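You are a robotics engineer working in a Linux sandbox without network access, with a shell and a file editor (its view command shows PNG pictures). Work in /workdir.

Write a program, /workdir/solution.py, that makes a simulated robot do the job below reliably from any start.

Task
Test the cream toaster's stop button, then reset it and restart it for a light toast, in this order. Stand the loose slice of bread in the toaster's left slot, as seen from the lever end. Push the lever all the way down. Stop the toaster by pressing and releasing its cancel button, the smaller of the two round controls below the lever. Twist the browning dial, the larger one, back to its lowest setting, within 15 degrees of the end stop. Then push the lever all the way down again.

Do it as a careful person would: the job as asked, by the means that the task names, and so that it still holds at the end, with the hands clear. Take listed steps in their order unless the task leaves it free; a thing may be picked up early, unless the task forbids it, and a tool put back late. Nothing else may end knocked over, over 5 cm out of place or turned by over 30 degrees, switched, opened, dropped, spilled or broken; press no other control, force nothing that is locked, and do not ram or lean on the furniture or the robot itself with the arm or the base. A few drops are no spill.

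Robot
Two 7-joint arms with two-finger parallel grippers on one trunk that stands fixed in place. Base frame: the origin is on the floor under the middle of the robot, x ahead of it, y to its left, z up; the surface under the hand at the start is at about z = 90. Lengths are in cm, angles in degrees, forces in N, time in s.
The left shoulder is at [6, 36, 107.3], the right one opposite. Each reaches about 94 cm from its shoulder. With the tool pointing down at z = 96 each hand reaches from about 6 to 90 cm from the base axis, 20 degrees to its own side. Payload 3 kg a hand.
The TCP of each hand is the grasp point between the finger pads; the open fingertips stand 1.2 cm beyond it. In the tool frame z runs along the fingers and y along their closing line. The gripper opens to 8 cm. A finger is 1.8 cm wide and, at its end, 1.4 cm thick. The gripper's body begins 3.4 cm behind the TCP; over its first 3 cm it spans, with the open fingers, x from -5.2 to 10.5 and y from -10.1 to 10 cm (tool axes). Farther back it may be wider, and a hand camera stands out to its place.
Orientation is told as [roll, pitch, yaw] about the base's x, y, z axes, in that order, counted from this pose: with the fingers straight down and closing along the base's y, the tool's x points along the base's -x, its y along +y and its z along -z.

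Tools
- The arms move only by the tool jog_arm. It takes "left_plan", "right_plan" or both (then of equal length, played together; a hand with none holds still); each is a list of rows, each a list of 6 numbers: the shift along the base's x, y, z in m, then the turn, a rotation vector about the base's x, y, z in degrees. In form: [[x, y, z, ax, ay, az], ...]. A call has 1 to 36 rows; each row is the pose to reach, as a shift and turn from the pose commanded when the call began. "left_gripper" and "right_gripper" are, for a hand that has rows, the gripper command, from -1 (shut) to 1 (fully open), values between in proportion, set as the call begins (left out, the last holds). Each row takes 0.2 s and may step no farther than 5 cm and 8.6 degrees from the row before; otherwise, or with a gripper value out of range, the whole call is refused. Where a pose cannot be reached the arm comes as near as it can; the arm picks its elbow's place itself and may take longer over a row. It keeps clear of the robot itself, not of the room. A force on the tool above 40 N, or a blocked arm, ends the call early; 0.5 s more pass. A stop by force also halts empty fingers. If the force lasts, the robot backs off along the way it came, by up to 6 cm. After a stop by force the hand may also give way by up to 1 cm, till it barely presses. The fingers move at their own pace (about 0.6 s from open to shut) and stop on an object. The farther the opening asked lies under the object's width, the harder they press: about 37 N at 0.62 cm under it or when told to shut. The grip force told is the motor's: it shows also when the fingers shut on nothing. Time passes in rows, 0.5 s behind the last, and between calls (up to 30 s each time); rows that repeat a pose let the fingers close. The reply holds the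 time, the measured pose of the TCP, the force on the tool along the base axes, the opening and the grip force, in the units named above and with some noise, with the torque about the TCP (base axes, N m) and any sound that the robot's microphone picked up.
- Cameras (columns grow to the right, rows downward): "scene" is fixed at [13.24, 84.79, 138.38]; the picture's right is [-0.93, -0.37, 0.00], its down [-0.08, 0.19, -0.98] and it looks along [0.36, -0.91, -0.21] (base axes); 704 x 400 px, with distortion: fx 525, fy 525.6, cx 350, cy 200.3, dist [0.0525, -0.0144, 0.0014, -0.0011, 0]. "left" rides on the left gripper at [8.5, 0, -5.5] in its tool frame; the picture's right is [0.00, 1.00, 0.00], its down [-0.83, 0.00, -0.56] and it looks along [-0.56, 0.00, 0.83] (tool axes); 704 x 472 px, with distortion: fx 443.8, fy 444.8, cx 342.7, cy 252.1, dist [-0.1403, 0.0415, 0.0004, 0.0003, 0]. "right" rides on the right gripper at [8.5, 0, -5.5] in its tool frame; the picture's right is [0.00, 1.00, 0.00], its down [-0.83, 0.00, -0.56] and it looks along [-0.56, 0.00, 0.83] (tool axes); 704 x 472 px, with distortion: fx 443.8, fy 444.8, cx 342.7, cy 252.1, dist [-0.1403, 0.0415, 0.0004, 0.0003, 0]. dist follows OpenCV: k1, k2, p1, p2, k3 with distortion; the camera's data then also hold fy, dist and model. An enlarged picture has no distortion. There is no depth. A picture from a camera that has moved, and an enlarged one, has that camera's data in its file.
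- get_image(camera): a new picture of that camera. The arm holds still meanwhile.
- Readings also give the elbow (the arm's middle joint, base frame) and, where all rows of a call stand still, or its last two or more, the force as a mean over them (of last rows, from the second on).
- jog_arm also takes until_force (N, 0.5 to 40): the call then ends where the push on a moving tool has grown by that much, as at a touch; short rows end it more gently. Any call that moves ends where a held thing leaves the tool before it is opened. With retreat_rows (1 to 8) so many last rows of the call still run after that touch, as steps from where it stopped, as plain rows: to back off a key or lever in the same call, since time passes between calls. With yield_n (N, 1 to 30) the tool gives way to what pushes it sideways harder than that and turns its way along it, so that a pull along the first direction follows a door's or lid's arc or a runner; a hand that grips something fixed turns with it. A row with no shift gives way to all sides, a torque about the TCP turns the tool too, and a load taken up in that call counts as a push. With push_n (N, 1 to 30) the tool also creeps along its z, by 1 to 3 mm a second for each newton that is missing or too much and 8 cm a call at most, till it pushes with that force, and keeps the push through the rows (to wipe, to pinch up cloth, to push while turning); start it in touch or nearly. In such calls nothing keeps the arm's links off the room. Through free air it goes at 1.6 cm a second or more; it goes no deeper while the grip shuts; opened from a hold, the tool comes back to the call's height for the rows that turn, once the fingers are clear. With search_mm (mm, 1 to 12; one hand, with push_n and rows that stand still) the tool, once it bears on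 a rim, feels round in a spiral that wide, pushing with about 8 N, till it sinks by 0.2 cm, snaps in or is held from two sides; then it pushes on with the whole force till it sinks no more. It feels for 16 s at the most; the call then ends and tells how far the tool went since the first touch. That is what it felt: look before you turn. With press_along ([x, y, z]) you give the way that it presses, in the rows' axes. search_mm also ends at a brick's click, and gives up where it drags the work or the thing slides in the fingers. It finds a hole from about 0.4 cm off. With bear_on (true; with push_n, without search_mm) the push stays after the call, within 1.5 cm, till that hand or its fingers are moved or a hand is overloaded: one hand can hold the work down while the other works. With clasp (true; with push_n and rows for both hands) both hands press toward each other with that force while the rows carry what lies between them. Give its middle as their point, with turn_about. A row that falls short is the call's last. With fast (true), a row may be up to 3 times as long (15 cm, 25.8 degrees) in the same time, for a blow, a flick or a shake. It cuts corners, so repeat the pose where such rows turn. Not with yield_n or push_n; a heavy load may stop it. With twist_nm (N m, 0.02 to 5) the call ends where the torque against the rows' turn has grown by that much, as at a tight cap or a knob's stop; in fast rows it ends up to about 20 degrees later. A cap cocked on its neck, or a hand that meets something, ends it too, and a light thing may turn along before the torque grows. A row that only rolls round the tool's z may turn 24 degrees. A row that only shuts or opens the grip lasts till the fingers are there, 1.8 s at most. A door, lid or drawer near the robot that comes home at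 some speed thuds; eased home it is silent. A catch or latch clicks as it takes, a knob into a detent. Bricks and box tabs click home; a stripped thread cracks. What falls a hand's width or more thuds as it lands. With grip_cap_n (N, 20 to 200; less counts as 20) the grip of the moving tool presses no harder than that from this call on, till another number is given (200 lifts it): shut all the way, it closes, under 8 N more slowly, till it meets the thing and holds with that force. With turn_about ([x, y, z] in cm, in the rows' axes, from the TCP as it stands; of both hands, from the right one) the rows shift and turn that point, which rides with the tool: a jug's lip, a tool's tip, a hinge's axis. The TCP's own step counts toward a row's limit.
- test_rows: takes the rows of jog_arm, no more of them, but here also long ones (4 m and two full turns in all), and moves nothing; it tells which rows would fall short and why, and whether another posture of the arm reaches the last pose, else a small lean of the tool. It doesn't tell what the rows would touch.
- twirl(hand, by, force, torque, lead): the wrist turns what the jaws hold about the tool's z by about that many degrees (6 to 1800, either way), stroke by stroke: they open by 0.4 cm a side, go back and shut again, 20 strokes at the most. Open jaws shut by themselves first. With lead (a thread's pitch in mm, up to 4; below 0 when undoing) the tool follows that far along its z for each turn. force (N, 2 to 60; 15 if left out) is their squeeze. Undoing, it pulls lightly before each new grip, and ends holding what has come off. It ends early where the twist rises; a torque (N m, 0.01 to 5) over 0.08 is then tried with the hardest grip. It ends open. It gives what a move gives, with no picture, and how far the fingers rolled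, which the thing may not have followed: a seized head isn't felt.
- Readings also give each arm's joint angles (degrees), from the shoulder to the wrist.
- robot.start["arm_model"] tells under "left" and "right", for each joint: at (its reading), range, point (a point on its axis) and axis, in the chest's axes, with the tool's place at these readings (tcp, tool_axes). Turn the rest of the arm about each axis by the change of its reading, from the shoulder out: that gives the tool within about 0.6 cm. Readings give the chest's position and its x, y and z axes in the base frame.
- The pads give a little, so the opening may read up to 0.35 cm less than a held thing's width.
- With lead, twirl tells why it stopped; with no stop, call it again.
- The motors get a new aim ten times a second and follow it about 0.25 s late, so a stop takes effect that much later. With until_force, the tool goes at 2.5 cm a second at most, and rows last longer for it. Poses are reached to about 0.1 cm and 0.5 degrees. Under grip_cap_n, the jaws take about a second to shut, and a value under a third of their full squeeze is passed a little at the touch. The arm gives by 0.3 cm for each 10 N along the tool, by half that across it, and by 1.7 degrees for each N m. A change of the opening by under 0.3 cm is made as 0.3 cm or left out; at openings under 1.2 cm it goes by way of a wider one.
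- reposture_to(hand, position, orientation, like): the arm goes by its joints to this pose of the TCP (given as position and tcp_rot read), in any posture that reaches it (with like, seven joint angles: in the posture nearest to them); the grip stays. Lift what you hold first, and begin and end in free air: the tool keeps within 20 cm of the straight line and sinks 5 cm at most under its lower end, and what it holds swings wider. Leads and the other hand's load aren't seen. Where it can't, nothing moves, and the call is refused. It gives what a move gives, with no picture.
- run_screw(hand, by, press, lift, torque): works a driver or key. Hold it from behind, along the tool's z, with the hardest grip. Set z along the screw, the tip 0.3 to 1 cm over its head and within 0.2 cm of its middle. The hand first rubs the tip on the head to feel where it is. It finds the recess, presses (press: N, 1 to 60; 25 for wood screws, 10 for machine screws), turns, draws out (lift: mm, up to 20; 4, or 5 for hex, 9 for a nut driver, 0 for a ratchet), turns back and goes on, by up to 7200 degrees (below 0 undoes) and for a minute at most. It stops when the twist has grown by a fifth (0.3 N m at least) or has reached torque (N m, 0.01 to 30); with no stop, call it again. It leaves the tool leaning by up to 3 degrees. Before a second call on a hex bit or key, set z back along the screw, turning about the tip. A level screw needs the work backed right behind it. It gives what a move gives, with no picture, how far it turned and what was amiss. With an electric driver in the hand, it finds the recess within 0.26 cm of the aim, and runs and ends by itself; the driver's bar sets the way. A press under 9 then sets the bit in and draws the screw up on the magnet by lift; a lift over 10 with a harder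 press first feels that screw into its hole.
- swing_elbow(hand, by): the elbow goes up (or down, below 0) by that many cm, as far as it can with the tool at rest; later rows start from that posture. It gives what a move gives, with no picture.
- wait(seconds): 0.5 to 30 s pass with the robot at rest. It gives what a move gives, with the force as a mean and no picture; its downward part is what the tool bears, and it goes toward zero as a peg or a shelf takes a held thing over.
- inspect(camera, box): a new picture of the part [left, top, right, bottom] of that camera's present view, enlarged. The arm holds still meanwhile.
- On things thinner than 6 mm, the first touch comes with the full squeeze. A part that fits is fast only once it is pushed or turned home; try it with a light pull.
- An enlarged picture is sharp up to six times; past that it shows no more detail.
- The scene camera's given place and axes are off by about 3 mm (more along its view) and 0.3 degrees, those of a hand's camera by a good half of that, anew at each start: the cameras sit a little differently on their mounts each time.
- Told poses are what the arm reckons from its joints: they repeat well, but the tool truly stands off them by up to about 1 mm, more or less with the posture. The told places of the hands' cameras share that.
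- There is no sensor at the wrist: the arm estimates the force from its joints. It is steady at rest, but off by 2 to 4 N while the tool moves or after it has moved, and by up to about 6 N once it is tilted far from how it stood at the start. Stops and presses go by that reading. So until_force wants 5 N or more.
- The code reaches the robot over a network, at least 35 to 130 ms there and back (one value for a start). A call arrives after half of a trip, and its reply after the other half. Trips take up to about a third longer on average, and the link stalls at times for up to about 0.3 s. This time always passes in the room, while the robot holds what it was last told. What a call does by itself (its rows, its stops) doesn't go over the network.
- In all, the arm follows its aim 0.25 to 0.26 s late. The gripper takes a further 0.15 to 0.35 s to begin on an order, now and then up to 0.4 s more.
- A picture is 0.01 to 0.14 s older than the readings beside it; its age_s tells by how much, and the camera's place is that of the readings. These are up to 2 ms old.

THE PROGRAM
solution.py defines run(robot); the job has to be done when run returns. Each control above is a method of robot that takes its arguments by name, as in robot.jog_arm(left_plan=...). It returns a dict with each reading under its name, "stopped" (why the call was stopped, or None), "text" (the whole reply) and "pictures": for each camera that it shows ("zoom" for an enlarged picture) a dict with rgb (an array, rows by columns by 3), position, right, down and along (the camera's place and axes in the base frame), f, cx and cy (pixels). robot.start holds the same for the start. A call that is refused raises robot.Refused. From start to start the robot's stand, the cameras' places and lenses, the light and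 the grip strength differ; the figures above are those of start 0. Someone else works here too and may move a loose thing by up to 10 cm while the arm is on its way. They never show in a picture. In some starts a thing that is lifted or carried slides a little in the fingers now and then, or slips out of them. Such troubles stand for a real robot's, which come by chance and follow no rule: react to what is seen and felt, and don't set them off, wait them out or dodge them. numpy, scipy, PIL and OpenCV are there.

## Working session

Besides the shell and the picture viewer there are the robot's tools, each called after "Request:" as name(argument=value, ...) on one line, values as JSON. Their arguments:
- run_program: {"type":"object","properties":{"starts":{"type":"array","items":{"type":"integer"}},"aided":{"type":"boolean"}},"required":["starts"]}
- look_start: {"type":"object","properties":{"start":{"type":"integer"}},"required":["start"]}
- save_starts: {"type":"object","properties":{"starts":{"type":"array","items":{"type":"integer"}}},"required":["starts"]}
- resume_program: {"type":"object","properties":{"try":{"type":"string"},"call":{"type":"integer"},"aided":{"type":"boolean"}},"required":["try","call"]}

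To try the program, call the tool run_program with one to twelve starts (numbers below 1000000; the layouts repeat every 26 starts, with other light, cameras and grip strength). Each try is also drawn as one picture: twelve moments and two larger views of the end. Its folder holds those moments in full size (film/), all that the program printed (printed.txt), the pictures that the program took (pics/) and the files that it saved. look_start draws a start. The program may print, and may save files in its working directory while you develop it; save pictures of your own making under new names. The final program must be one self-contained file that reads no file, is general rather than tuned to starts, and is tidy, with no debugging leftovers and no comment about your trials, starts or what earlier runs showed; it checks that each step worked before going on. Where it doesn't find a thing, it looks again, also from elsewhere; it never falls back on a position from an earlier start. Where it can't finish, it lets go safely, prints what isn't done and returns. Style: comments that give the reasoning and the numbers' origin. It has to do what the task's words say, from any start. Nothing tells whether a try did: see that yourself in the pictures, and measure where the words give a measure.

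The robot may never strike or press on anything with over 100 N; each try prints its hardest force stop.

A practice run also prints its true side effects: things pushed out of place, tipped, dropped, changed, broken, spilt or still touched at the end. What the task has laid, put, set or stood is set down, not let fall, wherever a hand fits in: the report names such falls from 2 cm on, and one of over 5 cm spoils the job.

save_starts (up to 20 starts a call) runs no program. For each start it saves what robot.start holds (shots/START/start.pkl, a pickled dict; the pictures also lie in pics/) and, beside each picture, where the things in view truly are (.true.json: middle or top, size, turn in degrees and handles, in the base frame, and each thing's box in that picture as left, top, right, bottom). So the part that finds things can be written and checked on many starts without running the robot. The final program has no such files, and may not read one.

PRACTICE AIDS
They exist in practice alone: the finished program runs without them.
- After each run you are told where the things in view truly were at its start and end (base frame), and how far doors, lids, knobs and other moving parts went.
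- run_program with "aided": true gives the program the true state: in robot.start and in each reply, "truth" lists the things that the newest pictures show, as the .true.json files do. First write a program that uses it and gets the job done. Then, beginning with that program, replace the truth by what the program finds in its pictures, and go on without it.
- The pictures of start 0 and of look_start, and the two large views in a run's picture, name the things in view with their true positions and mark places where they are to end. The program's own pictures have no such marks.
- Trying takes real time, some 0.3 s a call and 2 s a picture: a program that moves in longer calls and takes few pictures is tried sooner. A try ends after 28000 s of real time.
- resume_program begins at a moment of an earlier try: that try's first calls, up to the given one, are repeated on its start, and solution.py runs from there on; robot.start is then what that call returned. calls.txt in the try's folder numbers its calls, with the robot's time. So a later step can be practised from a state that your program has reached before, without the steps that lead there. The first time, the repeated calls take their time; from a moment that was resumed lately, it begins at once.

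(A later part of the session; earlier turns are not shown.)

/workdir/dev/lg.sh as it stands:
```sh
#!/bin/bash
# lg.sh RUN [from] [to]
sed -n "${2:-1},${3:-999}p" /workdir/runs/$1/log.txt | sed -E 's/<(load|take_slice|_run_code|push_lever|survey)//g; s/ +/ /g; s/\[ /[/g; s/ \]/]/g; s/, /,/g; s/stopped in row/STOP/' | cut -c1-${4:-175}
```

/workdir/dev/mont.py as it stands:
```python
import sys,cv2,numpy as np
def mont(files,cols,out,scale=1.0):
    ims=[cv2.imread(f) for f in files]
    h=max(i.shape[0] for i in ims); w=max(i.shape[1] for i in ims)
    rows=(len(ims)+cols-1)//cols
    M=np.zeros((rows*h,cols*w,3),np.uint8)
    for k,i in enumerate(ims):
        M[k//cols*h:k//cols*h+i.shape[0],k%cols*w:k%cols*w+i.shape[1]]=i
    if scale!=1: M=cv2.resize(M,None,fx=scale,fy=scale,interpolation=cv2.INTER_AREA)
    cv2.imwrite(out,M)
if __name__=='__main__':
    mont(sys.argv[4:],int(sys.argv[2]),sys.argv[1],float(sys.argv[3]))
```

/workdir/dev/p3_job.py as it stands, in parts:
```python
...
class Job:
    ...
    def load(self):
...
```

Request:
run_program(starts=[17,18,19,20,21,22,23,24,25,26,27,28], aided=true)

```text
start 17: the program ran to its end; ended at 84 s after 41 calls; force stops 0; side effects: bread on the floor; toaster lever was not taken as far as it goes; picture: runs/018_start17/film.png
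truly, at the start (base frame, cm): slice of bread middle [57.9, -35.1, 91.7]; toaster lever middle [83.1, -10.0, 102.6], slid to -0.0 (shut 0.0, open 7.6); toaster cancel button middle [72.5, -7.0, 93.8], slid to -0.0 (shut 0.0, open 0.2); toaster browning dial middle [72.2, -13.0, 93.8], turned to 100.0 degrees (shut 0.0, open 250.0); pie plate middle [58.0, -35.0, 91.2], turned -90.0 degrees; kernel cup middle [56.4, 15.2, 93.0], turned -120.0 degrees
truly, at the end (base frame, cm): toaster lever middle [83.1, -10.0, 102.6], slid to -0.0 (shut 0.0, open 7.6); toaster cancel button middle [72.5, -7.0, 93.8], slid to -0.0 (shut 0.0, open 0.2); toaster browning dial middle [72.2, -13.0, 93.8], turned to 100.0 degrees (shut 0.0, open 250.0); kernel cup middle [56.4, 15.2, 93.0], turned -120.0 degrees; popper hood middle [89.6, 40.0, 117.5], turned to -0.0 degrees (shut 0.0, open 105.0); toaster middle [86.2, -10.0, 99.5], turned -90.0 degrees
truly, parts that move: toaster lever slides from 0 (shut) to 76 (open) mm: -0 at the start, -0 to -0 on the way, -0 at the end; toaster cancel button slides from 0 (shut) to 2 (open) mm: -0 at the start, -0 to -0 on the way, -0 at the end; toaster browning dial turns from 0 (shut) to 250 (open) degrees: 100 at the start, 100 to 100 on the way, 100 at the end; popper hood turns from 0 (shut) to 105 (open) degrees: -0 at the start, -0 to -0 on the way, -0 at the end; pan cupboard drawer slides from 0 (shut) to 374 (open) mm: 0 at the start, 0 to 0 on the way, 0 at the end
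Stopped the slice was not found

start 18: the program ran to its end; ended at 148 s after 71 calls; force stops 0; side effects: toaster lever was not taken as far as it goes; picture: runs/018_start18/film.png
truly, at the start (base frame, cm): slice of bread middle [57.9, -30.1, 91.7]; toaster lever middle [83.1, -5.0, 102.6], slid to -0.0 (shut 0.0, open 7.6); toaster cancel button middle [72.5, -2.0, 93.8], slid to -0.0 (shut 0.0, open 0.2); toaster browning dial middle [72.2, -8.0, 93.8], turned to 100.0 degrees (shut 0.0, open 250.0); pie plate middle [58.0, -30.0, 91.2], turned -90.0 degrees; kernel cup middle [56.4, 20.2, 93.0], turned -120.0 degrees
truly, at the end (base frame, cm): slice of bread middle [47.7, -14.9, 90.6]; toaster lever middle [83.1, -5.0, 102.6], slid to -0.0 (shut 0.0, open 7.6); toaster cancel button middle [72.5, -2.0, 93.8], slid to -0.0 (shut 0.0, open 0.2); toaster browning dial middle [72.2, -8.0, 93.8], turned to 100.0 degrees (shut 0.0, open 250.0); pie plate middle [58.2, -30.3, 91.2], turned -83.0 degrees; pan cupboard drawer middle [64.4, -10.2, 74.7], slid to 0.0 (shut 0.0, open 37.4); toaster middle [86.2, -5.0, 99.5], turned -90.0 degrees
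truly, parts that move: toaster lever slides from 0 (shut) to 76 (open) mm: -0 at the start, -0 to -0 on the way, -0 at the end; toaster cancel button slides from 0 (shut) to 2 (open) mm: -0 at the start, -0 to -0 on the way, -0 at the end; toaster browning dial turns from 0 (shut) to 250 (open) degrees: 100 at the start, 100 to 100 on the way, 100 at the end; popper hood turns from 0 (shut) to 105 (open) degrees: -0 at the start, -0 to -0 on the way, -0 at the end; pan cupboard drawer slides from 0 (shut) to 374 (open) mm: 0 at the start, 0 to 0 on the way, 0 at the end
Stopped the right arm did not get through (out of reach)

start 19: the program ran to its end; ended at 109 s after 51 calls; force stops 0; side effects: toaster lever was not taken as far as it goes; picture: runs/018_start19/film.png
truly, at the start (base frame, cm): slice of bread middle [57.9, -35.0, 91.7]; toaster lever middle [83.1, -10.0, 102.6], slid to -0.0 (shut 0.0, open 7.6); toaster cancel button middle [72.5, -7.0, 93.8], slid to -0.0 (shut 0.0, open 0.2); toaster browning dial middle [72.2, -13.0, 93.8], turned to 100.0 degrees (shut 0.0, open 250.0); kernel cup middle [56.4, 15.2, 93.0], turned -120.0 degrees; popper hood middle [89.6, 40.0, 117.5], turned to -0.0 degrees (shut 0.0, open 105.0); pie plate middle [58.0, -35.0, 91.2], turned -90.0 degrees; popcorn bowl middle [68.0, 40.0, 95.0], turned -90.0 degrees; popper switch middle [84.8, 34.3, 95.0], slid to -0.0 (shut 0.0, open 0.2)
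truly, at the end (base frame, cm): slice of bread middle [84.0, -6.6, 107.0]; toaster lever middle [83.1, -10.0, 102.6], slid to -0.0 (shut 0.0, open 7.6); toaster cancel button middle [72.5, -7.0, 93.8], slid to -0.0 (shut 0.0, open 0.2); toaster browning dial middle [72.2, -13.0, 93.8], turned to 100.0 degrees (shut 0.0, open 250.0); toaster middle [86.2, -10.0, 99.5], turned -90.0 degrees; toaster plug middle [105.8, -25.0, 107.0], turned -90.0 degrees; kernel cup middle [56.4, 15.2, 93.0], turned -120.0 degrees; popper hood middle [89.6, 40.0, 117.5], turned to -0.0 degrees (shut 0.0, open 105.0); toaster cord middle [103.1, -20.9, 93.7]; pie plate middle [58.0, -35.0, 91.2], turned -90.0 degrees
truly, parts that move: toaster lever slides from 0 (shut) to 76 (open) mm: -0 at the start, -0 to -0 on the way, -0 at the end; toaster cancel button slides from 0 (shut) to 2 (open) mm: -0 at the start, -0 to -0 on the way, -0 at the end; toaster browning dial turns from 0 (shut) to 250 (open) degrees: 100 at the start, 100 to 100 on the way, 100 at the end; popper hood turns from 0 (shut) to 105 (open) degrees: -0 at the start, -0 to -0 on the way, -0 at the end; popper switch slides from 0 (shut) to 2 (open) mm: -0 at the start, -0 to -0 on the way, -0 at the end; pan cupboard drawer slides from 0 (shut) to 374 (open) mm: 0 at the start, 0 to 0 on the way, 0 at the end
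loaded

start 20: the program ran to its end; ended at 89 s after 43 calls; force stops 0; side effects: bread on the floor; bread is still touched; bread was dropped, not set down; toaster lever was not taken as far as it goes; picture: runs/018_start20/film.png
truly, at the start (base frame, cm): slice of bread middle [57.9, -35.1, 91.7]; toaster lever middle [83.1, -10.0, 102.6], slid to -0.0 (shut 0.0, open 7.6); toaster cancel button middle [72.5, -7.0, 93.8], slid to -0.0 (shut 0.0, open 0.2); toaster browning dial middle [72.2, -13.0, 93.8], turned to 100.0 degrees (shut 0.0, open 250.0); kernel cup middle [56.4, 15.2, 93.0], turned -120.0 degrees; pie plate middle [58.0, -35.0, 91.2], turned -90.0 degrees; toaster middle [86.2, -10.0, 99.5], turned -90.0 degrees
truly, at the end (base frame, cm): toaster lever middle [83.1, -10.0, 102.6], slid to -0.0 (shut 0.0, open 7.6); toaster cancel button middle [72.5, -7.0, 93.8], slid to -0.0 (shut 0.0, open 0.2); toaster browning dial middle [72.2, -13.0, 93.8], turned to 100.0 degrees (shut 0.0, open 250.0); kernel cup middle [56.4, 15.2, 93.0], turned -120.0 degrees; popper hood middle [89.6, 40.0, 117.5], turned to -0.0 degrees (shut 0.0, open 105.0); toaster middle [86.2, -10.0, 99.5], turned -90.0 degrees
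truly, parts that move: toaster lever slides from 0 (shut) to 76 (open) mm: -0 at the start, -0 to -0 on the way, -0 at the end; toaster cancel button slides from 0 (shut) to 2 (open) mm: -0 at the start, -0 to -0 on the way, -0 at the end; toaster browning dial turns from 0 (shut) to 250 (open) degrees: 100 at the start, 100 to 100 on the way, 100 at the end; popper hood turns from 0 (shut) to 105 (open) degrees: -0 at the start, -0 to -0 on the way, -0 at the end
Stopped the slice was not found

start 21: the program ran to its end; ended at 113 s after 52 calls; force stops 0; side effects: toaster lever was not taken as far as it goes; picture: runs/018_start21/film.png
truly, at the start (base frame, cm): slice of bread middle [57.9, -35.1, 91.7]; toaster lever middle [83.1, -10.0, 102.6], slid to -0.0 (shut 0.0, open 7.6); toaster cancel button middle [72.5, -7.0, 93.8], slid to -0.0 (shut 0.0, open 0.2); toaster browning dial middle [72.2, -13.0, 93.8], turned to 100.0 degrees (shut 0.0, open 250.0); pie plate middle [58.0, -35.0, 91.2], turned -90.0 degrees; kernel cup middle [56.4, 15.2, 93.0], turned -120.0 degrees
truly, at the end (base frame, cm): slice of bread middle [47.0, -9.9, 90.6]; toaster lever middle [83.1, -10.0, 102.6], slid to -0.0 (shut 0.0, open 7.6); toaster cancel button middle [72.5, -7.0, 93.8], slid to -0.0 (shut 0.0, open 0.2); toaster browning dial middle [72.2, -13.0, 93.8], turned to 100.0 degrees (shut 0.0, open 250.0); pie plate middle [58.0, -35.0, 91.2], turned -90.0 degrees; kernel cup middle [56.4, 15.2, 93.0], turned -120.0 degrees; pan cupboard drawer middle [64.4, -15.2, 74.7], slid to 0.0 (shut 0.0, open 37.4); popper hood middle [89.6, 40.0, 117.5], turned to -0.0 degrees (shut 0.0, open 105.0); toaster middle [86.2, -10.0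, 99.5], turned -90.0 degrees
truly, parts that move: toaster lever slides from 0 (shut) to 76 (open) mm: -0 at the start, -0 to -0 on the way, -0 at the end; toaster cancel button slides from 0 (shut) to 2 (open) mm: -0 at the start, -0 to -0 on the way, -0 at the end; toaster browning dial turns from 0 (shut) to 250 (open) degrees: 100 at the start, 100 to 100 on the way, 100 at the end; popper hood turns from 0 (shut) to 105 (open) degrees: -0 at the start, -0 to -0 on the way, -0 at the end; pan cupboard drawer slides from 0 (shut) to 374 (open) mm: 0 at the start, 0 to 0 on the way, 0 at the end
Stopped the right arm did not get through (out of reach)

start 22: the program ran to its end; ended at 310 s after 144 calls; force stops 0; side effects: toaster lever was not taken as far as it goes; picture: runs/018_start22/film.png
truly, at the start (base frame, cm): slice of bread middle [57.9, -35.0, 91.7]; toaster lever middle [83.1, -10.0, 102.6], slid to -0.0 (shut 0.0, open 7.6); toaster cancel button middle [72.5, -7.0, 93.8], slid to -0.0 (shut 0.0, open 0.2); toaster browning dial middle [72.2, -13.0, 93.8], turned to 100.0 degrees (shut 0.0, open 250.0); pie plate middle [58.0, -35.0, 91.2], turned -90.0 degrees; kernel cup middle [56.4, 15.2, 93.0], turned -120.0 degrees
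truly, at the end (base frame, cm): slice of bread middle [47.3, -55.0, 90.6]; toaster lever middle [83.1, -10.0, 102.6], slid to -0.0 (shut 0.0, open 7.6); toaster cancel button middle [72.5, -7.0, 93.8], slid to -0.0 (shut 0.0, open 0.2); toaster browning dial middle [72.2, -13.0, 93.8], turned to 100.0 degrees (shut 0.0, open 250.0); juice glass middle [35.0, -69.0, 94.8], turned -90.0 degrees; pie plate middle [58.0, -35.0, 91.2], turned -90.0 degrees; toaster middle [86.2, -10.0, 99.5], turned -90.0 degrees; bag of bread middle [87.7, -50.2, 96.3], turned -80.0 degrees
truly, parts that move: toaster lever slides from 0 (shut) to 76 (open) mm: -0 at the start, -0 to -0 on the way, -0 at the end; toaster cancel button slides from 0 (shut) to 2 (open) mm: -0 at the start, -0 to -0 on the way, -0 at the end; toaster browning dial turns from 0 (shut) to 250 (open) degrees: 100 at the start, 100 to 100 on the way, 100 at the end; popper hood turns from 0 (shut) to 105 (open) degrees: -0 at the start, -0 to -0 on the way, -0 at the end; jar cupboard drawer slides from 0 (shut) to 374 (open) mm: 0 at the start, 0 to 0 on the way, 0 at the end
Stopped the slice could not be picked up

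start 23: the program ran to its end; ended at 163 s after 80 calls; force stops 0; side effects: toaster lever was not taken as far as it goes; picture: runs/018_start23/film.png
truly, at the start (base frame, cm): slice of bread middle [57.9, -35.1, 91.7]; toaster lever middle [83.1, -10.0, 102.6], slid to -0.0 (shut 0.0, open 7.6); toaster cancel button middle [72.5, -7.0, 93.8], slid to -0.0 (shut 0.0, open 0.2); toaster browning dial middle [72.2, -13.0, 93.8], turned to 100.0 degrees (shut 0.0, open 250.0); kernel cup middle [56.4, 15.2, 93.0], turned -120.0 degrees
truly, at the end (base frame, cm): slice of bread middle [84.5, -6.7, 106.9]; toaster lever middle [83.1, -10.0, 102.6], slid to -0.0 (shut 0.0, open 7.6); toaster cancel button middle [72.5, -7.0, 93.8], slid to -0.0 (shut 0.0, open 0.2); toaster browning dial middle [72.2, -13.0, 93.8], turned to 100.0 degrees (shut 0.0, open 250.0); toaster middle [86.2, -10.0, 99.5], turned -90.0 degrees; toaster plug middle [105.8, -25.0, 107.0], turned -90.0 degrees; kernel cup middle [56.4, 15.2, 93.0], turned -120.0 degrees; popper hood middle [89.6, 40.0, 117.5], turned to -0.0 degrees (shut 0.0, open 105.0); toaster cord middle [103.1, -21.0, 93.7]; pie plate middle [58.2, -35.4, 91.2], turned -93.0 degrees
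truly, parts that move: toaster lever slides from 0 (shut) to 76 (open) mm: -0 at the start, -0 to -0 on the way, -0 at the end; toaster cancel button slides from 0 (shut) to 2 (open) mm: -0 at the start, -0 to -0 on the way, -0 at the end; toaster browning dial turns from 0 (shut) to 250 (open) degrees: 100 at the start, 100 to 100 on the way, 100 at the end; popper hood turns from 0 (shut) to 105 (open) degrees: -0 at the start, -0 to -0 on the way, -0 at the end; pan cupboard drawer slides from 0 (shut) to 374 (open) mm: 0 at the start, 0 to 0 on the way, 0 at the end; popper switch slides from 0 (shut) to 2 (open) mm: -0 at the start, -0 to -0 on the way, -0 at the end
loaded

start 24: the program ran to its end; ended at 142 s after 64 calls; force stops 0; side effects: toaster lever was not taken as far as it goes; picture: runs/018_start24/film.png
truly, at the start (base frame, cm): slice of bread middle [57.9, -35.1, 91.7]; toaster lever middle [83.1, -10.0, 102.6], slid to -0.0 (shut 0.0, open 7.6); toaster cancel button middle [72.5, -7.0, 93.8], slid to -0.0 (shut 0.0, open 0.2); toaster browning dial middle [72.2, -13.0, 93.8], turned to 100.0 degrees (shut 0.0, open 250.0); kernel cup middle [56.4, 15.2, 93.0], turned -120.0 degrees; pie plate middle [58.0, -35.0, 91.2], turned -90.0 degrees; popcorn bowl middle [68.0, 40.0, 95.0], turned -90.0 degrees; popper hood middle [89.6, 40.0, 117.5], turned to -0.0 degrees (shut 0.0, open 105.0)
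truly, at the end (base frame, cm): slice of bread middle [55.8, -19.7, 90.7]; toaster lever middle [83.1, -10.0, 102.6], slid to -0.0 (shut 0.0, open 7.6); toaster cancel button middle [72.5, -7.0, 93.8], slid to -0.0 (shut 0.0, open 0.2); toaster browning dial middle [72.2, -13.0, 93.8], turned to 100.0 degrees (shut 0.0, open 250.0); pie plate middle [57.7, -35.7, 91.2], turned -91.0 degrees; pan cupboard drawer middle [64.4, -15.2, 74.7], slid to 0.0 (shut 0.0, open 37.4); kernel cup middle [56.4, 15.2, 93.0], turned -120.0 degrees; popper hood middle [89.6, 40.0, 117.5], turned to -0.0 degrees (shut 0.0, open 105.0); toaster middle [86.2, -10.0, 99.5], turned -90.0 degrees
truly, parts that move: toaster lever slides from 0 (shut) to 76 (open) mm: -0 at the start, -0 to -0 on the way, -0 at the end; toaster cancel button slides from 0 (shut) to 2 (open) mm: -0 at the start, -0 to -0 on the way, -0 at the end; toaster browning dial turns from 0 (shut) to 250 (open) degrees: 100 at the start, 100 to 100 on the way, 100 at the end; popper hood turns from 0 (shut) to 105 (open) degrees: -0 at the start, -0 to -0 on the way, -0 at the end; pan cupboard drawer slides from 0 (shut) to 374 (open) mm: 0 at the start, 0 to 0 on the way, 0 at the end
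Stopped the right arm did not get through (stopped in row 4 (right hand): the held thing left the tool; the commanded pose is now the measured one)

start 25: the program ran to its end; ended at 89 s after 44 calls; force stops 0; side effects: toaster lever was not taken as far as it goes; picture: runs/018_start25/film.png
truly, at the start (base frame, cm): slice of bread middle [57.9, -35.1, 91.7]; toaster lever middle [83.1, -10.0, 102.6], slid to -0.0 (shut 0.0, open 7.6); toaster cancel button middle [72.5, -7.0, 93.8], slid to -0.0 (shut 0.0, open 0.2); toaster browning dial middle [72.2, -13.0, 93.8], turned to 100.0 degrees (shut 0.0, open 250.0); kernel cup middle [56.4, 15.2, 93.0], turned -120.0 degrees; pie plate middle [58.0, -35.0, 91.2], turned -90.0 degrees
truly, at the end (base frame, cm): slice of bread middle [67.1, -41.6, 91.6]; toaster lever middle [83.1, -10.0, 102.6], slid to -0.0 (shut 0.0, open 7.6); toaster cancel button middle [72.5, -7.0, 93.8], slid to -0.0 (shut 0.0, open 0.2); toaster browning dial middle [72.2, -13.0, 93.8], turned to 100.0 degrees (shut 0.0, open 250.0); kernel cup middle [56.4, 15.2, 93.0], turned -120.0 degrees; popper hood middle [89.6, 40.0, 117.5], turned to -0.0 degrees (shut 0.0, open 105.0); toaster middle [86.2, -10.0, 99.5], turned -90.0 degrees
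truly, parts that move: toaster lever slides from 0 (shut) to 76 (open) mm: -0 at the start, -0 to -0 on the way, -0 at the end; toaster cancel button slides from 0 (shut) to 2 (open) mm: -0 at the start, -0 to -0 on the way, -0 at the end; toaster browning dial turns from 0 (shut) to 250 (open) degrees: 100 at the start, 100 to 100 on the way, 100 at the end; popper hood turns from 0 (shut) to 105 (open) degrees: -0 at the start, -0 to -0 on the way, -0 at the end; pan cupboard drawer slides from 0 (shut) to 374 (open) mm: 0 at the start, 0 to 0 on the way, 0 at the end
Stopped the slice was not found

start 26: the program ran to its end; ended at 131 s after 64 calls; force stops 0; side effects: toaster lever was not taken as far as it goes; picture: runs/018_start26/film.png
truly, at the start (base frame, cm): slice of bread middle [52.9, -40.1, 91.7]; toaster lever middle [78.1, -15.0, 102.6], slid to -0.0 (shut 0.0, open 7.6); toaster cancel button middle [67.5, -12.0, 93.8], slid to -0.0 (shut 0.0, open 0.2); toaster browning dial middle [67.1, -18.0, 93.8], turned to 100.0 degrees (shut 0.0, open 250.0); kernel cup middle [51.4, 10.2, 93.0], turned -120.0 degrees; pie plate middle [53.0, -40.0, 91.2], turned -90.0 degrees; popper hood middle [84.6, 35.0, 117.5], turned to -0.0 degrees (shut 0.0, open 105.0); popcorn bowl middle [63.0, 35.0, 95.0], turned -90.0 degrees
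truly, at the end (base frame, cm): slice of bread middle [78.5, -11.8, 106.9]; toaster lever middle [78.1, -15.0, 102.6], slid to -0.0 (shut 0.0, open 7.6); toaster cancel button middle [67.5, -12.0, 93.8], slid to -0.0 (shut 0.0, open 0.2); toaster browning dial middle [67.1, -18.0, 93.8], turned to 100.0 degrees (shut 0.0, open 250.0); toaster middle [81.2, -15.0, 99.5], turned -90.0 degrees; toaster plug middle [100.8, -30.0, 107.0], turned -90.0 degrees; pie plate middle [53.0, -40.0, 91.2], turned -90.0 degrees
truly, parts that move: toaster lever slides from 0 (shut) to 76 (open) mm: -0 at the start, -0 to -0 on the way, -0 at the end; toaster cancel button slides from 0 (shut) to 2 (open) mm: -0 at the start, -0 to -0 on the way, -0 at the end; toaster browning dial turns from 0 (shut) to 250 (open) degrees: 100 at the start, 100 to 100 on the way, 100 at the end; popper hood turns from 0 (shut) to 105 (open) degrees: -0 at the start, -0 to -0 on the way, -0 at the end; pan cupboard drawer slides from 0 (shut) to 374 (open) mm: 0 at the start, 0 to 0 on the way, 0 at the end
loaded

start 27: the program ran to its end; ended at 192 s after 92 calls; force stops 0; side effects: toaster lever was not taken as far as it goes; picture: runs/018_start27/film.png
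truly, at the start (base frame, cm): slice of bread middle [57.9, -30.0, 91.7]; toaster lever middle [83.1, -5.0, 102.6], slid to -0.0 (shut 0.0, open 7.6); toaster cancel button middle [72.5, -2.0, 93.8], slid to -0.0 (shut 0.0, open 0.2); toaster browning dial middle [72.2, -8.0, 93.8], turned to 100.0 degrees (shut 0.0, open 250.0); kernel cup middle [56.4, 20.2, 93.0], turned -120.0 degrees; popper hood middle [89.6, 45.0, 117.5], turned to -0.0 degrees (shut 0.0, open 105.0); popcorn bowl middle [68.0, 45.0, 95.0], turned -90.0 degrees; toaster middle [86.2, -5.0, 99.5], turned -90.0 degrees; pie plate middle [58.0, -30.0, 91.2], turned -90.0 degrees
truly, at the end (base frame, cm): slice of bread middle [84.8, -1.7, 106.9]; toaster lever middle [83.1, -5.0, 102.6], slid to -0.0 (shut 0.0, open 7.6); toaster cancel button middle [72.5, -2.0, 93.8], slid to -0.0 (shut 0.0, open 0.2); toaster browning dial middle [72.2, -8.0, 93.8], turned to 100.0 degrees (shut 0.0, open 250.0); toaster middle [86.2, -5.0, 99.5], turned -90.0 degrees; toaster plug middle [105.8, -20.0, 107.0], turned -90.0 degrees; kernel cup middle [56.4, 20.2, 93.0], turned -120.0 degrees; popper hood middle [89.6, 45.0, 117.5], turned to -0.0 degrees (shut 0.0, open 105.0); toaster cord middle [103.1, -15.9, 93.7]; pie plate middle [58.0, -30.0, 91.2], turned -90.0 degrees
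truly, parts that move: toaster lever slides from 0 (shut) to 76 (open) mm: -0 at the start, -0 to -0 on the way, -0 at the end; toaster cancel button slides from 0 (shut) to 2 (open) mm: -0 at the start, -0 to -0 on the way, -0 at the end; toaster browning dial turns from 0 (shut) to 250 (open) degrees: 100 at the start, 100 to 100 on the way, 100 at the end; popper hood turns from 0 (shut) to 105 (open) degrees: -0 at the start, -0 to -0 on the way, -0 at the end; pan cupboard drawer slides from 0 (shut) to 374 (open) mm: 0 at the start, 0 to 0 on the way, 0 at the end; popper switch slides from 0 (shut) to 2 (open) mm: -0 at the start, -0 to -0 on the way, -0 at the end
loaded

start 28: the program ran to its end; ended at 112 s after 52 calls; force stops 0; side effects: toaster lever was not taken as far as it goes; picture: runs/018_start28/film.png
truly, at the start (base frame, cm): slice of bread middle [57.9, -35.1, 91.7]; toaster lever middle [83.1, -10.0, 102.6], slid to -0.0 (shut 0.0, open 7.6); toaster cancel button middle [72.5, -7.0, 93.8], slid to -0.0 (shut 0.0, open 0.2); toaster browning dial middle [72.2, -13.0, 93.8], turned to 100.0 degrees (shut 0.0, open 250.0); pie plate middle [58.0, -35.0, 91.2], turned -90.0 degrees; kernel cup middle [56.4, 15.2, 93.0], turned -120.0 degrees
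truly, at the end (base frame, cm): slice of bread middle [47.9, -10.0, 90.6]; toaster lever middle [83.1, -10.0, 102.6], slid to -0.0 (shut 0.0, open 7.6); toaster cancel button middle [72.5, -7.0, 93.8], slid to -0.0 (shut 0.0, open 0.2); toaster browning dial middle [72.2, -13.0, 93.8], turned to 100.0 degrees (shut 0.0, open 250.0); pie plate middle [58.0, -35.0, 91.2], turned -90.0 degrees; kernel cup middle [56.4, 15.2, 93.0], turned -120.0 degrees; pan cupboard drawer middle [64.4, -15.2, 74.7], slid to 0.0 (shut 0.0, open 37.4); popper hood middle [89.6, 40.0, 117.5], turned to -0.0 degrees (shut 0.0, open 105.0); toaster middle [86.2, -10.0, 99.5], turned -90.0 degrees
truly, parts that move: toaster lever slides from 0 (shut) to 76 (open) mm: -0 at the start, -0 to -0 on the way, -0 at the end; toaster cancel button slides from 0 (shut) to 2 (open) mm: -0 at the start, -0 to -0 on the way, -0 at the end; toaster browning dial turns from 0 (shut) to 250 (open) degrees: 100 at the start, 100 to 100 on the way, 100 at the end; popper hood turns from 0 (shut) to 105 (open) degrees: -0 at the start, -0 to -0 on the way, -0 at the end; pan cupboard drawer slides from 0 (shut) to 374 (open) mm: 0 at the start, 0 to 0 on the way, 0 at the end
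Stopped the right arm did not get through (out of reach)
```

```bash
cd /workdir/dev; cat > sc.sh <<'EOF'
#!/bin/bash
# sc.sh RUN [width]: the log after the scenario, condensed
f=/workdir/runs/$1/log.txt
n=$(grep -n "SCENARIO END" $f | cut -d: -f1)
./lg.sh $1 $n 999 400 | grep -vE "find_toaster|slots_hidden" | sed -E 's/<(take_from_[a-z]*|take_sl[a-z]*|take_s|take_|tak|ta|t|take_fro[a-z_]*|insert_slice|once)//g; s/ g=[0-9.]+\/[0-9.]+//; s/get_image //; s/ e=0\.[0-2][0-9]//; s/find_slice/FS/; s/ det=-?1//' | sed -E "${3:-s/ q=\[[-0-9,]*\]//}" | cut -c1-${2:-150}
EOF
chmod +x sc.sh; ./sc.sh 018_start21 170 's/XX//'; echo; ./sc.sh 018_start17 | head -30
```

```text
SCENARIO END
 PIC 6 left ([60.2,-4.4,90.7],91.3)
t=49.6 measure_held<loa r p=[64.67 -12.07 122.01] r=[-0.1,-43.9,45.1] F=[-2.2,0.4,2.2] q=[14,-6,6,118,35,32,-48] 
 PIC 7 inspect left ([60.2,-4.4,90.7],91.3)
t=52.7 measure_held<loa r p=[64.73 -12.04 122.04] r=[-0.2,-44.1,-0.4] F=[-2.4,0.2,1.1] q=[-2,-6,25,118,-29,30,45] 
 PIC 8 inspect left ([60.2,-4.4,90.7],91.3)
 FS None
t=56.9 put_back r p=[57.59 -39.66 118.] r=[0.4,-35.1,-4.2] F=[-2.3,0.0,2.0] q=[1,-24,-5,140,-4,29,2] 
t=61.8 put_back r p=[57.35 -41.69 97.92] r=[41.8,0.2,-39.2] F=[-2.4,0.5,1.8] q=[21,-1,-34,140,64,41,-25] 
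t=64.0 grip<put_back r p=[57.35 -41.69 97.91] r=[41.8,0.2,-39.2] F=[-2.3,0.6,1.9] q=[21,-1,-34,140,64,41,-25] 
t=65.4 put_back r p=[55.23 -44.3 101.58] r=[41.7,0.2,-39.2] F=[-2.1,0.8,1.5] q=[18,-9,-35,142,54,43,-18] 
 PIC 9 left ([60.2,-4.4,90.7],91.3)
t=68.5 look_down r p=[58.61 -41.28 112.9] r=[0.1,11.8,0.2] F=[-0.4,0.1,0.4] q=[17,2,-23,105,0,84,-6] 
 PIC 10 right ([60.2,-4.4,90.7],91.3)
 FS None
t=71.9 survey r p=[42.1 -29.91 129.96] r=[-0.1,0.3,0.1] F=[-0.3,-1.1,1.5] q=[24,-32,-9,115,-5,96,15] 
 PIC 11 right ([60.2,-4.4,90.7],91.3)
 FS q=0.37 mid=[60.58 -4.01 89.59] n=[0.02 -0.01 1.] x=[0.61 0.79 -0.]
t=75.5 look_down r p=[61.75 -4.04 112.85] r=[0.0,11.9,-0.2] F=[0.2,-1.1,0.2] q=[29,24,-1,76,6,91,28] 
 PIC 12 right ([60.2,-4.4,90.7],91.3)
 FS q=0.48 mid=[60.16 -4.34 90.93] n=[0.12 -0.03 0.99] x=[0.61 0.79 -0.05]
 find_plate None
t=79.6 look_down r p=[41.11 -9.97 112.8] r=[0.0,11.9,-0.2] F=[-0.2,0.5,0.0] q=[31,-15,2,125,7,80,32] 
 PIC 13 right ([60.2,-4.4,90.7],91.3)
 find_counter_edge 44.70
t=82.2 draw_slice r p=[57.08 -4.42 112.77] r=[0.0,-9.8,0.3] F=[0.1,-0.3,1.0] q=[29,3,4,109,-6,60,36] 
t=88.7 draw_slice r p=[60.16 -4.35 98.16] r=[-0.1,-10.0,-0.1] F=[0.0,0.0,2.2] q=[32,15,-1,115,-8,42,37] 
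 PIC 14 right ([60.2,-4.4,90.7],91.3)
 shift_in 0.20
t=91.8 draw_slice r p=[60.21 -4.39 92.31] r=[-0.1,-10.1,-0.1] F=[-2.8,0.0,3.1] q=[32,21,-1,116,-9,35,38] 
t=98.4 draw_slice r p=[46.82 -10.04 92.15] r=[0.2,-10.2,38.0] F=[0.1,1.8,3.3] q=[26,0,6,147,3,23,-8] 
t=99.8 draw_slice r p=[46.88 -10.05 95.14] r=[0.2,-10.1,38.0] F=[-1.6,-1.0,0.4] q=[26,-4,6,146,3,28,-8] 
t=102.4 look_down r p=[47.94 -10.03 112.86] r=[-0.2,12.0,0.0] F=[-0.5,1.6,0.1] q=[21,-5,8,114,6,82,28] 
 PIC 15 right ([47.0,-9.9,90.6],91.3)
 FS q=0.50 mid=[46.73 -9.79 91.2] n=[0.11 0.12 0.99] x=[0.02 0.99 -0.13]
 find_plate None
t=105.7 look_down r p=[41.2 -10.04 112.75] r=[0.3,12.1,0.3] F=[-1.6,-0.8,0.8] q=[23,-15,10,125,9,80,29] 
 PIC 16 right ([47.0,-9.9,90.6],91.3)
 find_counter_edge 44.70
t=110.4 scoop_slicee r p=[40.92 -9.71 101.53] e=1.40 r=[37.3,-3.9,-112.6] F=[-2.2,1.3,1.9] q=[-31,-78,80,149,55,52,119] 
t=112.1 grip<let_go r p=[40.93 -9.72 101.53] r=[37.3,-3.9,-112.6] F=[-2.3,1.3,2.0] q=[-31,-78,80,149,55,52,119] 
t=112.9 let_go r p=[40.93 -9.72 101.53] e=8.00 r=[37.3,-3.9,-112.6] F=[-2.3,1.3,1.9] q=[-31,-78,80,149,55,52,119] 

SCENARIO END
 PIC 6 left ([31.3,-28.5,0.7],1.3)
t=49.9 measure_held<loa r p=[64.72 -11.99 122.02] r=[-0.5,-44.0,45.3] F=[1.7,-2.0,2.4] 
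 PIC 7 inspect left ([31.3,-28.5,0.7],1.3)
t=53.0 measure_held<loa r p=[64.82 -12.05 121.95] r=[0.4,-44.0,-0.4] F=[1.1,-0.6,-0.1] 
 PIC 8 inspect left ([31.3,-28.5,0.7],1.3)
 FS None
t=57.1 put_back r p=[57.58 -39.18 118.02] r=[0.4,-35.2,-5.2] F=[3.2,-1.5,0.1] 
t=62.1 put_back r p=[57.51 -41.37 97.95] r=[41.5,0.2,-39.9] F=[2.4,-0.1,0.9] 
t=64.3 grip<put_back r p=[57.51 -41.37 97.95] r=[41.5,0.2,-39.9] F=[2.5,0.0,0.9] 
t=65.7 put_back r p=[55.36 -43.93 101.65] r=[41.5,0.1,-39.9] F=[1.3,-1.1,1.5] 
 PIC 9 left ([31.3,-28.5,0.7],1.3)
t=68.8 look_down r p=[58.8 -40.87 112.81] r=[0.0,11.9,-0.5] F=[1.3,-2.1,0.5] 
 PIC 10 right ([31.3,-28.5,0.7],1.3)
 FS None
t=71.4 survey r p=[41.98 -30.02 129.91] r=[-0.1,0.0,0.0] F=[1.4,-2.3,0.7] 
 PIC 11 right ([31.3,-28.5,0.7],1.3)
 FS None
t=73.9 survey r p=[41.99 -9.96 130.11] r=[-0.1,0.1,0.0] F=[-0.6,-2.1,-0.1] 
 PIC 12 right ([31.3,-28.5,0.7],1.3)
 FS None
t=78.5 survey r p=[42.02 -54.95 129.97] r=[0.0,0.0,0.1] F=[0.8,-1.2,-0.3] 
 PIC 13 right ([31.3,-28.5,0.7],1.3)
 FS None
t=81.9 grip<let_go r p=[42.01 -55.05 129.98] r=[0.1,0.0,0.1] F=[1.7,-0.8,-0.1] 
t=83.6 let_go r p=[41.95 -55. 137.98] r=[0.1,0.0,0.1] F=[1.1,-2.1,1.2] 
```

View /workdir/runs/018_start17/film.png

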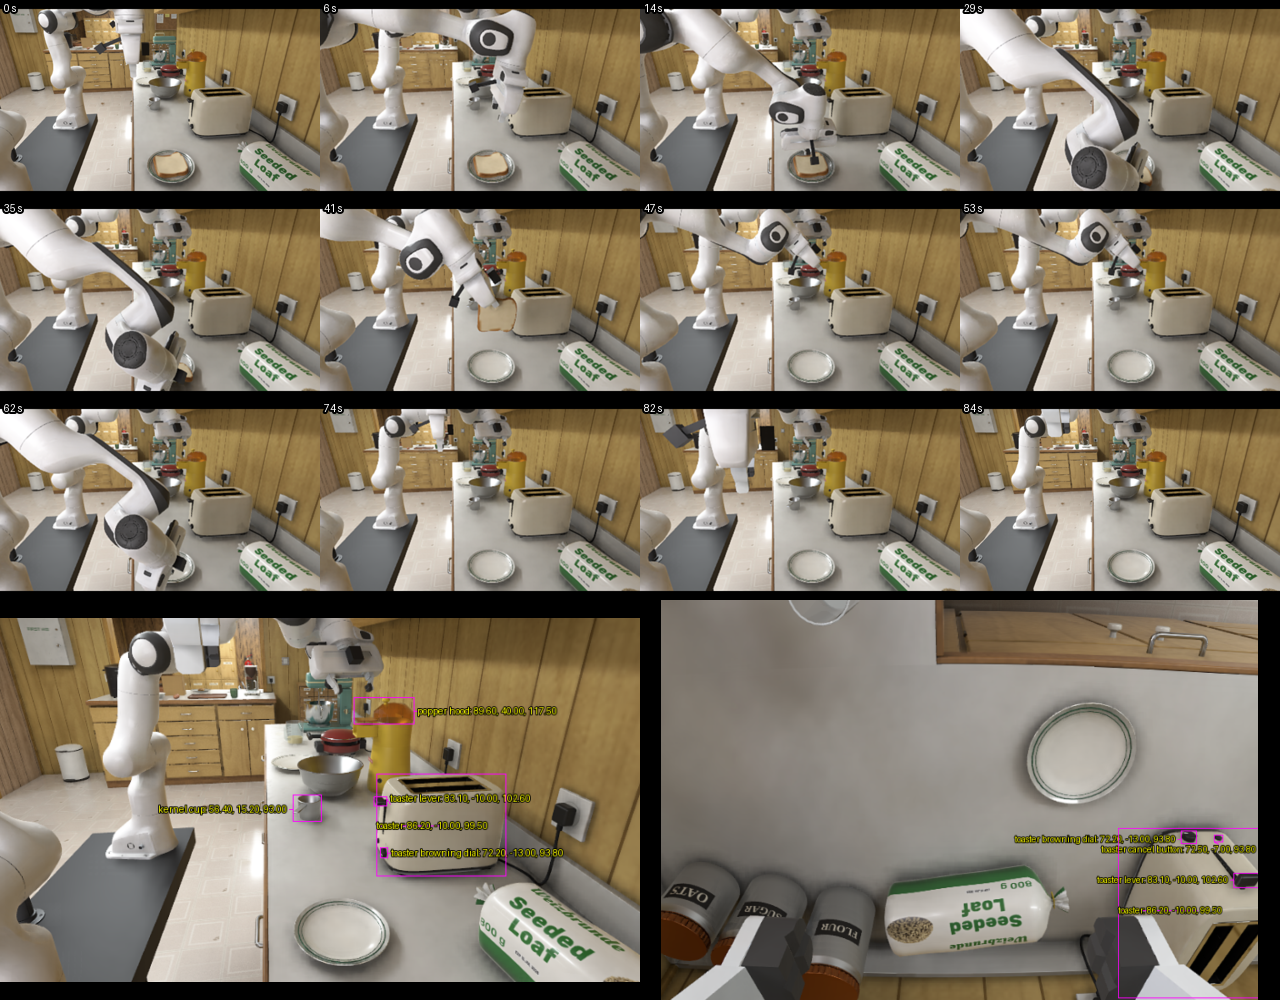

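```bash
cd /workdir/dev; for s in 18 24 25; do echo "== $s"; ./sc.sh 018_start$s 130 | grep -vE "put_back|measure_held|inspect|look_down" | head -42; done
```

```text
== 18
SCENARIO END
 PIC 6 left ([64.3,-22.2,91.9],95.2)
 FS None
 PIC 9 left ([64.3,-22.2,91.9],95.2)
 PIC 10 right ([64.3,-22.2,91.9],95.2)
 FS None
t=71.2 survey r p=[42.13 -29.95 129.92] r=[0.0,0.0,0.1] F=[-1.0,-0.5,1.2] 
 PIC 11 right ([64.3,-22.2,91.9],95.2)
 FS None
t=74.3 survey r p=[41.88 -10.14 130.13] r=[0.0,0.0,0.1] F=[-0.5,-0.5,0.3] 
 PIC 12 right ([64.3,-22.2,91.9],95.2)
 FS q=0.31 mid=[64.91 -22.17 92.97] n=[-0.12 0.33 0.94] x=[0.99 0.07 0.1]
 PIC 13 right ([64.3,-22.2,91.9],95.2)
 FS q=0.63 mid=[64.46 -22.17 90.49] n=[0.09 0.14 0.99] x=[0.99 -0.08 -0.08]
 find_plate [57.89 -30.1 90.]
t=81.5 push_slice r p=[71.46 -22.56 96.4] r=[-0.2,-0.1,-3.8] F=[0.4,-0.9,0.4] 
 PIC 14 right ([64.3,-22.2,91.9],95.2)
 shift_in 0.38
t=84.2 push_slice r p=[71.39 -22.58 91.45] r=[-0.2,-0.1,-3.7] F=[-1.0,-0.5,0.7] 
t=88.2 push_slice r p=[64.28 -22.13 93.59] r=[0.2,-13.9,-3.7] F=[0.3,-2.0,-0.6] 
t=89.4 push_slice r p=[65.03 -22.23 95.65] r=[0.2,-13.9,-3.7] F=[0.0,-1.4,-0.5] 
 PIC 15 right ([58.4,-19.3,91.6],95.0)
 FS q=0.59 mid=[58.53 -19.22 91.7] n=[0.12 0.35 0.93] x=[0.88 -0.47 0.06]
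 find_plate [57.71 -30.22 90.]
 PIC 16 right ([58.4,-19.3,91.6],95.0)
 find_counter_edge 44.70
t=97.9 draw_slice r p=[55.38 -19.17 112.81] r=[-0.1,-10.0,0.2] F=[0.5,-1.0,1.0] 
t=104.0 draw_slice r p=[58.59 -19.26 99.28] r=[-0.1,-9.9,0.2] F=[0.0,-1.6,0.8] 
 PIC 17 right ([58.4,-19.3,91.6],95.0)
 shift_in 0.40
t=107.1 draw_slice r p=[58.51 -19.1 93.63] e=0.30 r=[-0.2,-10.1,-0.3] F=[0.3,-0.9,5.2] 
t=113.2 draw_slice r p=[47.54 -14.77 92.24] r=[0.4,-10.1,28.1] F=[0.4,-0.6,1.8] 
t=114.6 draw_slice r p=[47.55 -14.82 95.16] r=[0.4,-10.1,28.0] F=[0.1,-1.0,-0.3] 
 PIC 18 right ([49.1,-14.8,90.6],91.3)
 FS q=0.69 mid=[49.02 -14.82 90.63] n=[-0.04 0.01 1.] x=[0.96 -0.28 0.04]
 find_plate [58.12 -30.34 90.]
 PIC 19 right ([49.1,-14.8,90.6],91.3)
 find_counter_edge 44.70
t=121.6 draw_slice r p=[46.01 -14.84 112.77] r=[-0.1,-9.9,0.0] F=[-0.7,-1.2,0.9] 
t=128.1 draw_slice r p=[49.03 -14.83 98.31] r=[-0.1,-9.9,0.1] F=[1.3,-1.8,1.2] 
 PIC 20 right ([49.1,-14.8,90.6],91.3)
 shift_in 0.19
== 24
SCENARIO END
 PIC 6 left ([61.6,-24.3,91.6],95.1)
 FS None
 PIC 9 left ([61.5,-24.3,91.6],95.1)
 PIC 10 right ([61.5,-24.3,91.6],95.1)
 FS None
t=72.5 survey r p=[42.02 -29.94 129.97] r=[-0.2,-0.1,-0.2] F=[2.6,-0.5,-1.3] 
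 PIC 11 right ([61.5,-24.3,91.6],95.1)
 FS None
t=75.0 survey r p=[42.01 -9.9 130.01] r=[-0.4,0.1,0.2] F=[0.0,-0.5,-0.5] 
 PIC 12 right ([61.5,-24.3,91.6],95.1)
 FS q=0.33 mid=[61.55 -24.5 91.3] n=[0.24 -0.11 0.97] x=[-0.54 0.81 0.23]
 PIC 13 right ([61.5,-24.3,91.6],95.1)
 FS q=0.38 mid=[61.74 -24.47 90.11] n=[0.02 0.21 0.98] x=[0.92 0.38 -0.1]
 find_plate [57.99 -35.07 90.]
 PIC 14 right ([61.5,-24.3,91.6],95.1)
 find_counter_edge 44.80
t=84.2 draw_slice r p=[58.77 -24.51 112.77] r=[0.0,-9.5,-0.2] F=[0.3,0.5,-1.5] 
t=90.9 draw_slice r p=[61.65 -24.47 98.26] r=[-0.2,-10.3,-0.1] F=[0.5,-1.3,-1.3] 
 PIC 15 right ([61.5,-24.3,91.6],95.1)
 shift_in 0.46
t=94.1 draw_slice r p=[61.77 -24.47 92.38] r=[0.2,-10.3,-0.2] F=[-0.3,-0.8,2.7] 
t=101.8 draw_slice r p=[47.67 -19.56 92.24] r=[-0.1,-9.7,-22.1] F=[1.2,-0.5,1.8] 
t=104.0 draw_slice r p=[47.59 -19.6 95.14] r=[-0.1,-9.7,-22.1] F=[0.1,0.0,-1.0] 
 PIC 16 right ([47.6,-19.4,90.6],91.3)
 FS q=0.48 mid=[47.68 -19.64 90.71] n=[-0.02 -0.12 0.99] x=[1. 0.07 0.03]
 find_plate [57.53 -35.82 90.]
 PIC 17 right ([47.6,-19.4,90.6],91.3)
 find_counter_edge 44.80
t=113.3 scoop_slicee r p=[41.16 -20.25 100.08] r=[42.0,0.2,-121.5] F=[2.6,-1.0,-1.0] 
 PIC 18 right ([47.6,-19.4,90.6],91.3)
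 shift_in 0.20
t=117.8 scoop_slicee r p=[41.2 -20.2 91.21] r=[42.1,0.2,-121.4] F=[1.4,-1.6,-1.2] 
t=120.2 scoop_slicee r p=[44.74 -19.92 92.93] r=[41.9,-0.3,-120.7] F=[0.2,1.3,-1.7] 
t=121.4 scoop_slicee r p=[44.48 -19.84 92.61] r=[41.9,-0.1,-121.3] F=[0.2,0.5,0.5] 
t=123.7 grip<scoop_slice r p=[44.46 -19.8 92.58] r=[41.8,-0.1,-121.3] F=[1.2,0.8,-1.5] 
t=124.8 scoop_slicee r p=[45.7 -19.77 95.04] e=9.93 r=[42.2,0.0,-121.3] F=[3.0,-0.5,-1.5] STOP 4 (right hand): the held thing left
t=141.0 grip<let_go r p=[43.53 -17.94 98.76] r=[42.2,0.3,-120.7] F=[1.4,-0.7,-1.0] 
t=142.4 let_go r p=[41.05 -16.43 102.] e=3.65 r=[42.2,0.3,-120.7] F=[1.7,-0.8,-1.1] 
== 25
SCENARIO END
 PIC 6 left ([67.1,-41.6,91.7],95.2)
 FS None
 PIC 9 left ([67.1,-41.6,91.6],95.2)
 PIC 10 right ([67.1,-41.6,91.6],95.2)
 FS None
t=78.4 survey r p=[42.03 -29.9 129.94] r=[-0.4,-0.2,0.1] F=[0.4,0.6,0.2] 
 PIC 11 right ([67.1,-41.6,91.6],95.2)
 FS None
t=80.8 survey r p=[41.95 -10.01 130.02] r=[0.1,0.0,0.0] F=[-0.6,-0.2,0.9] 
 PIC 12 right ([67.1,-41.6,91.6],95.2)
 FS None
t=84.5 survey r p=[42.02 -55.11 130.02] r=[0.4,0.0,0.1] F=[0.1,2.4,1.9] 
 PIC 13 right ([67.1,-41.6,91.6],95.2)
 FS None
t=87.1 grip<let_go r p=[42.02 -55.08 130.] r=[0.2,0.0,0.0] F=[0.6,1.7,1.1] 
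t=88.9 let_go r p=[42.06 -55.03 137.96] r=[0.3,-0.1,0.0] F=[-0.4,0.6,1.3] 
```

```bash
cd /workdir/dev; grep -n "class Kin" -A48 lib.py; python3 - <<'EOF'
import pickle
s=pickle.load(open('/workdir/shots/0/start.pkl','rb'))
m=s['arm_model']['right']
print(m.keys() if isinstance(m,dict) else m)
for j in m['joints']: print(j)
print(m['tcp'])
EOF
```

```text
81:class Kin:
82-    def __init__(s,start,h):
83-        m=start['arm_model'][h]; s.at=np.array(m['at']); s.rng=np.array(m['range']); s.pt=np.array(m['point'])+[0,0,107.3]
84-        s.ax=np.array([unit(a) for a in m['axis']]); s.tcp=np.array(m['tcp'])+[0,0,107.3]; s.Q=np.array(m['tool_axes']).T
85-        u,_,vt=np.linalg.svd(s.Q); s.Q=u@vt
86-    def fk(s,q):
87-        R=np.eye(3); t=np.zeros(3); pts=[]; axs=[]
88-        for i in range(7):
89-            pts.append(R@s.pt[i]+t); axs.append(R@s.ax[i])
90-            Ri=rot(s.ax[i],q[i]-s.at[i]); t=t+R@(s.pt[i]-Ri@s.pt[i]); R=R@Ri
91-        return R@s.tcp+t,R@s.Q,np.array(pts),np.array(axs)
92-    def ik(s,p,Q,q0,it=150):
93-        q=np.array(q0,float); mid=s.rng.mean(1); half=(s.rng[:,1]-s.rng[:,0])/2
94-        for k in range(it):
95-            P,R,pts,axs=s.fk(q); e=np.r_[(p-P)/30,Rot.from_matrix(Q@R.T).as_rotvec()]
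96-            J=np.vstack([np.cross(axs,P-pts).T/30,axs.T]); Ji=J.T@np.linalg.inv(J@J.T+1e-3*np.eye(6))
97-            dq=Ji@e-(np.eye(7)-Ji@J)@(((q-mid)/half)**5)*(0.2 if k<it-30 else 0)
98-            dq*=min(1,0.15/np.abs(dq).max()) if np.abs(dq).max()>0 else 1
99-            q=np.clip(q+np.degrees(dq),s.rng[:,0]+1,s.rng[:,1]-1)
100-        P,R,pts,_=s.fk(q)
101-        return q,np.linalg.norm(P-p)+np.degrees(Rot.from_matrix(Q@R.T).magnitude())/5,pts
102-def tb(b,tag=''):
103-    t=truth(b.rep,'slice of bread'); pl=truth(b.rep,'pie plate')
104-    print('   TRUTH',tag,t and (t['centre'],t.get('corners'),t.get('top_z')),'plate',pl and (pl['centre'],pl.get('tilt')))
105-def snap(b,pt,half=9,tag=''):
106-    b.zoom('scene',pt,half); tb(b,tag)
107-def scoop_frame(n,phi,theta,side):
108-    """n: inward horizontal normal of the edge; the tool comes phi off it; side=+1: tool azimuth = n turned by -phi"""
109-    n=unit([n[0],n[1],0]); zh=rot([0,0,1],-side*phi)@n; x=rot([0,0,1],side*90)@zh
110-    z=zh*np.sin(np.radians(theta))+np.array([0,0,-np.cos(np.radians(theta))])
111-    c=zh*np.cos(np.radians(theta))+np.array([0,0,np.sin(np.radians(theta))])
112-    return np.column_stack([x,np.cross(z,x),z]),zh,c
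dict_keys(['at', 'range', 'point', 'axis', 'slides', 'tcp', 'tool_axes'])Traceback (most recent call last):
  File "<stdin>", line 5, in <module>
KeyError: 'joints'
```

```bash
cd /workdir/runs; ls 018_start25/pics | head -40; cd /workdir/dev; python3 mont.py m1.png 3 0.62 $(ls ../runs/018_start25/pics/*_right.png | tail -4) $(ls ../runs/018_start24/pics/*_right.png | tail -9 | head -9 | sed -n '1p;2p;4p;7p;9p')
```

```text
000_left.json
000_left.png
000_right.json
000_right.png
000_scene.json
000_scene.png
002_left.json
002_left.png
005_right.json
005_right.png
007_right.json
007_right.png
014_right.json
014_right.png
016_right.json
016_right.png
032_left.json
032_left.png
035_zoom.json
035_zoom.png
037_zoom.json
037_zoom.png
044_left.json
044_left.png
046_right.json
046_right.png
049_right.json
049_right.png
051_right.json
051_right.png
054_right.json
054_right.png
```

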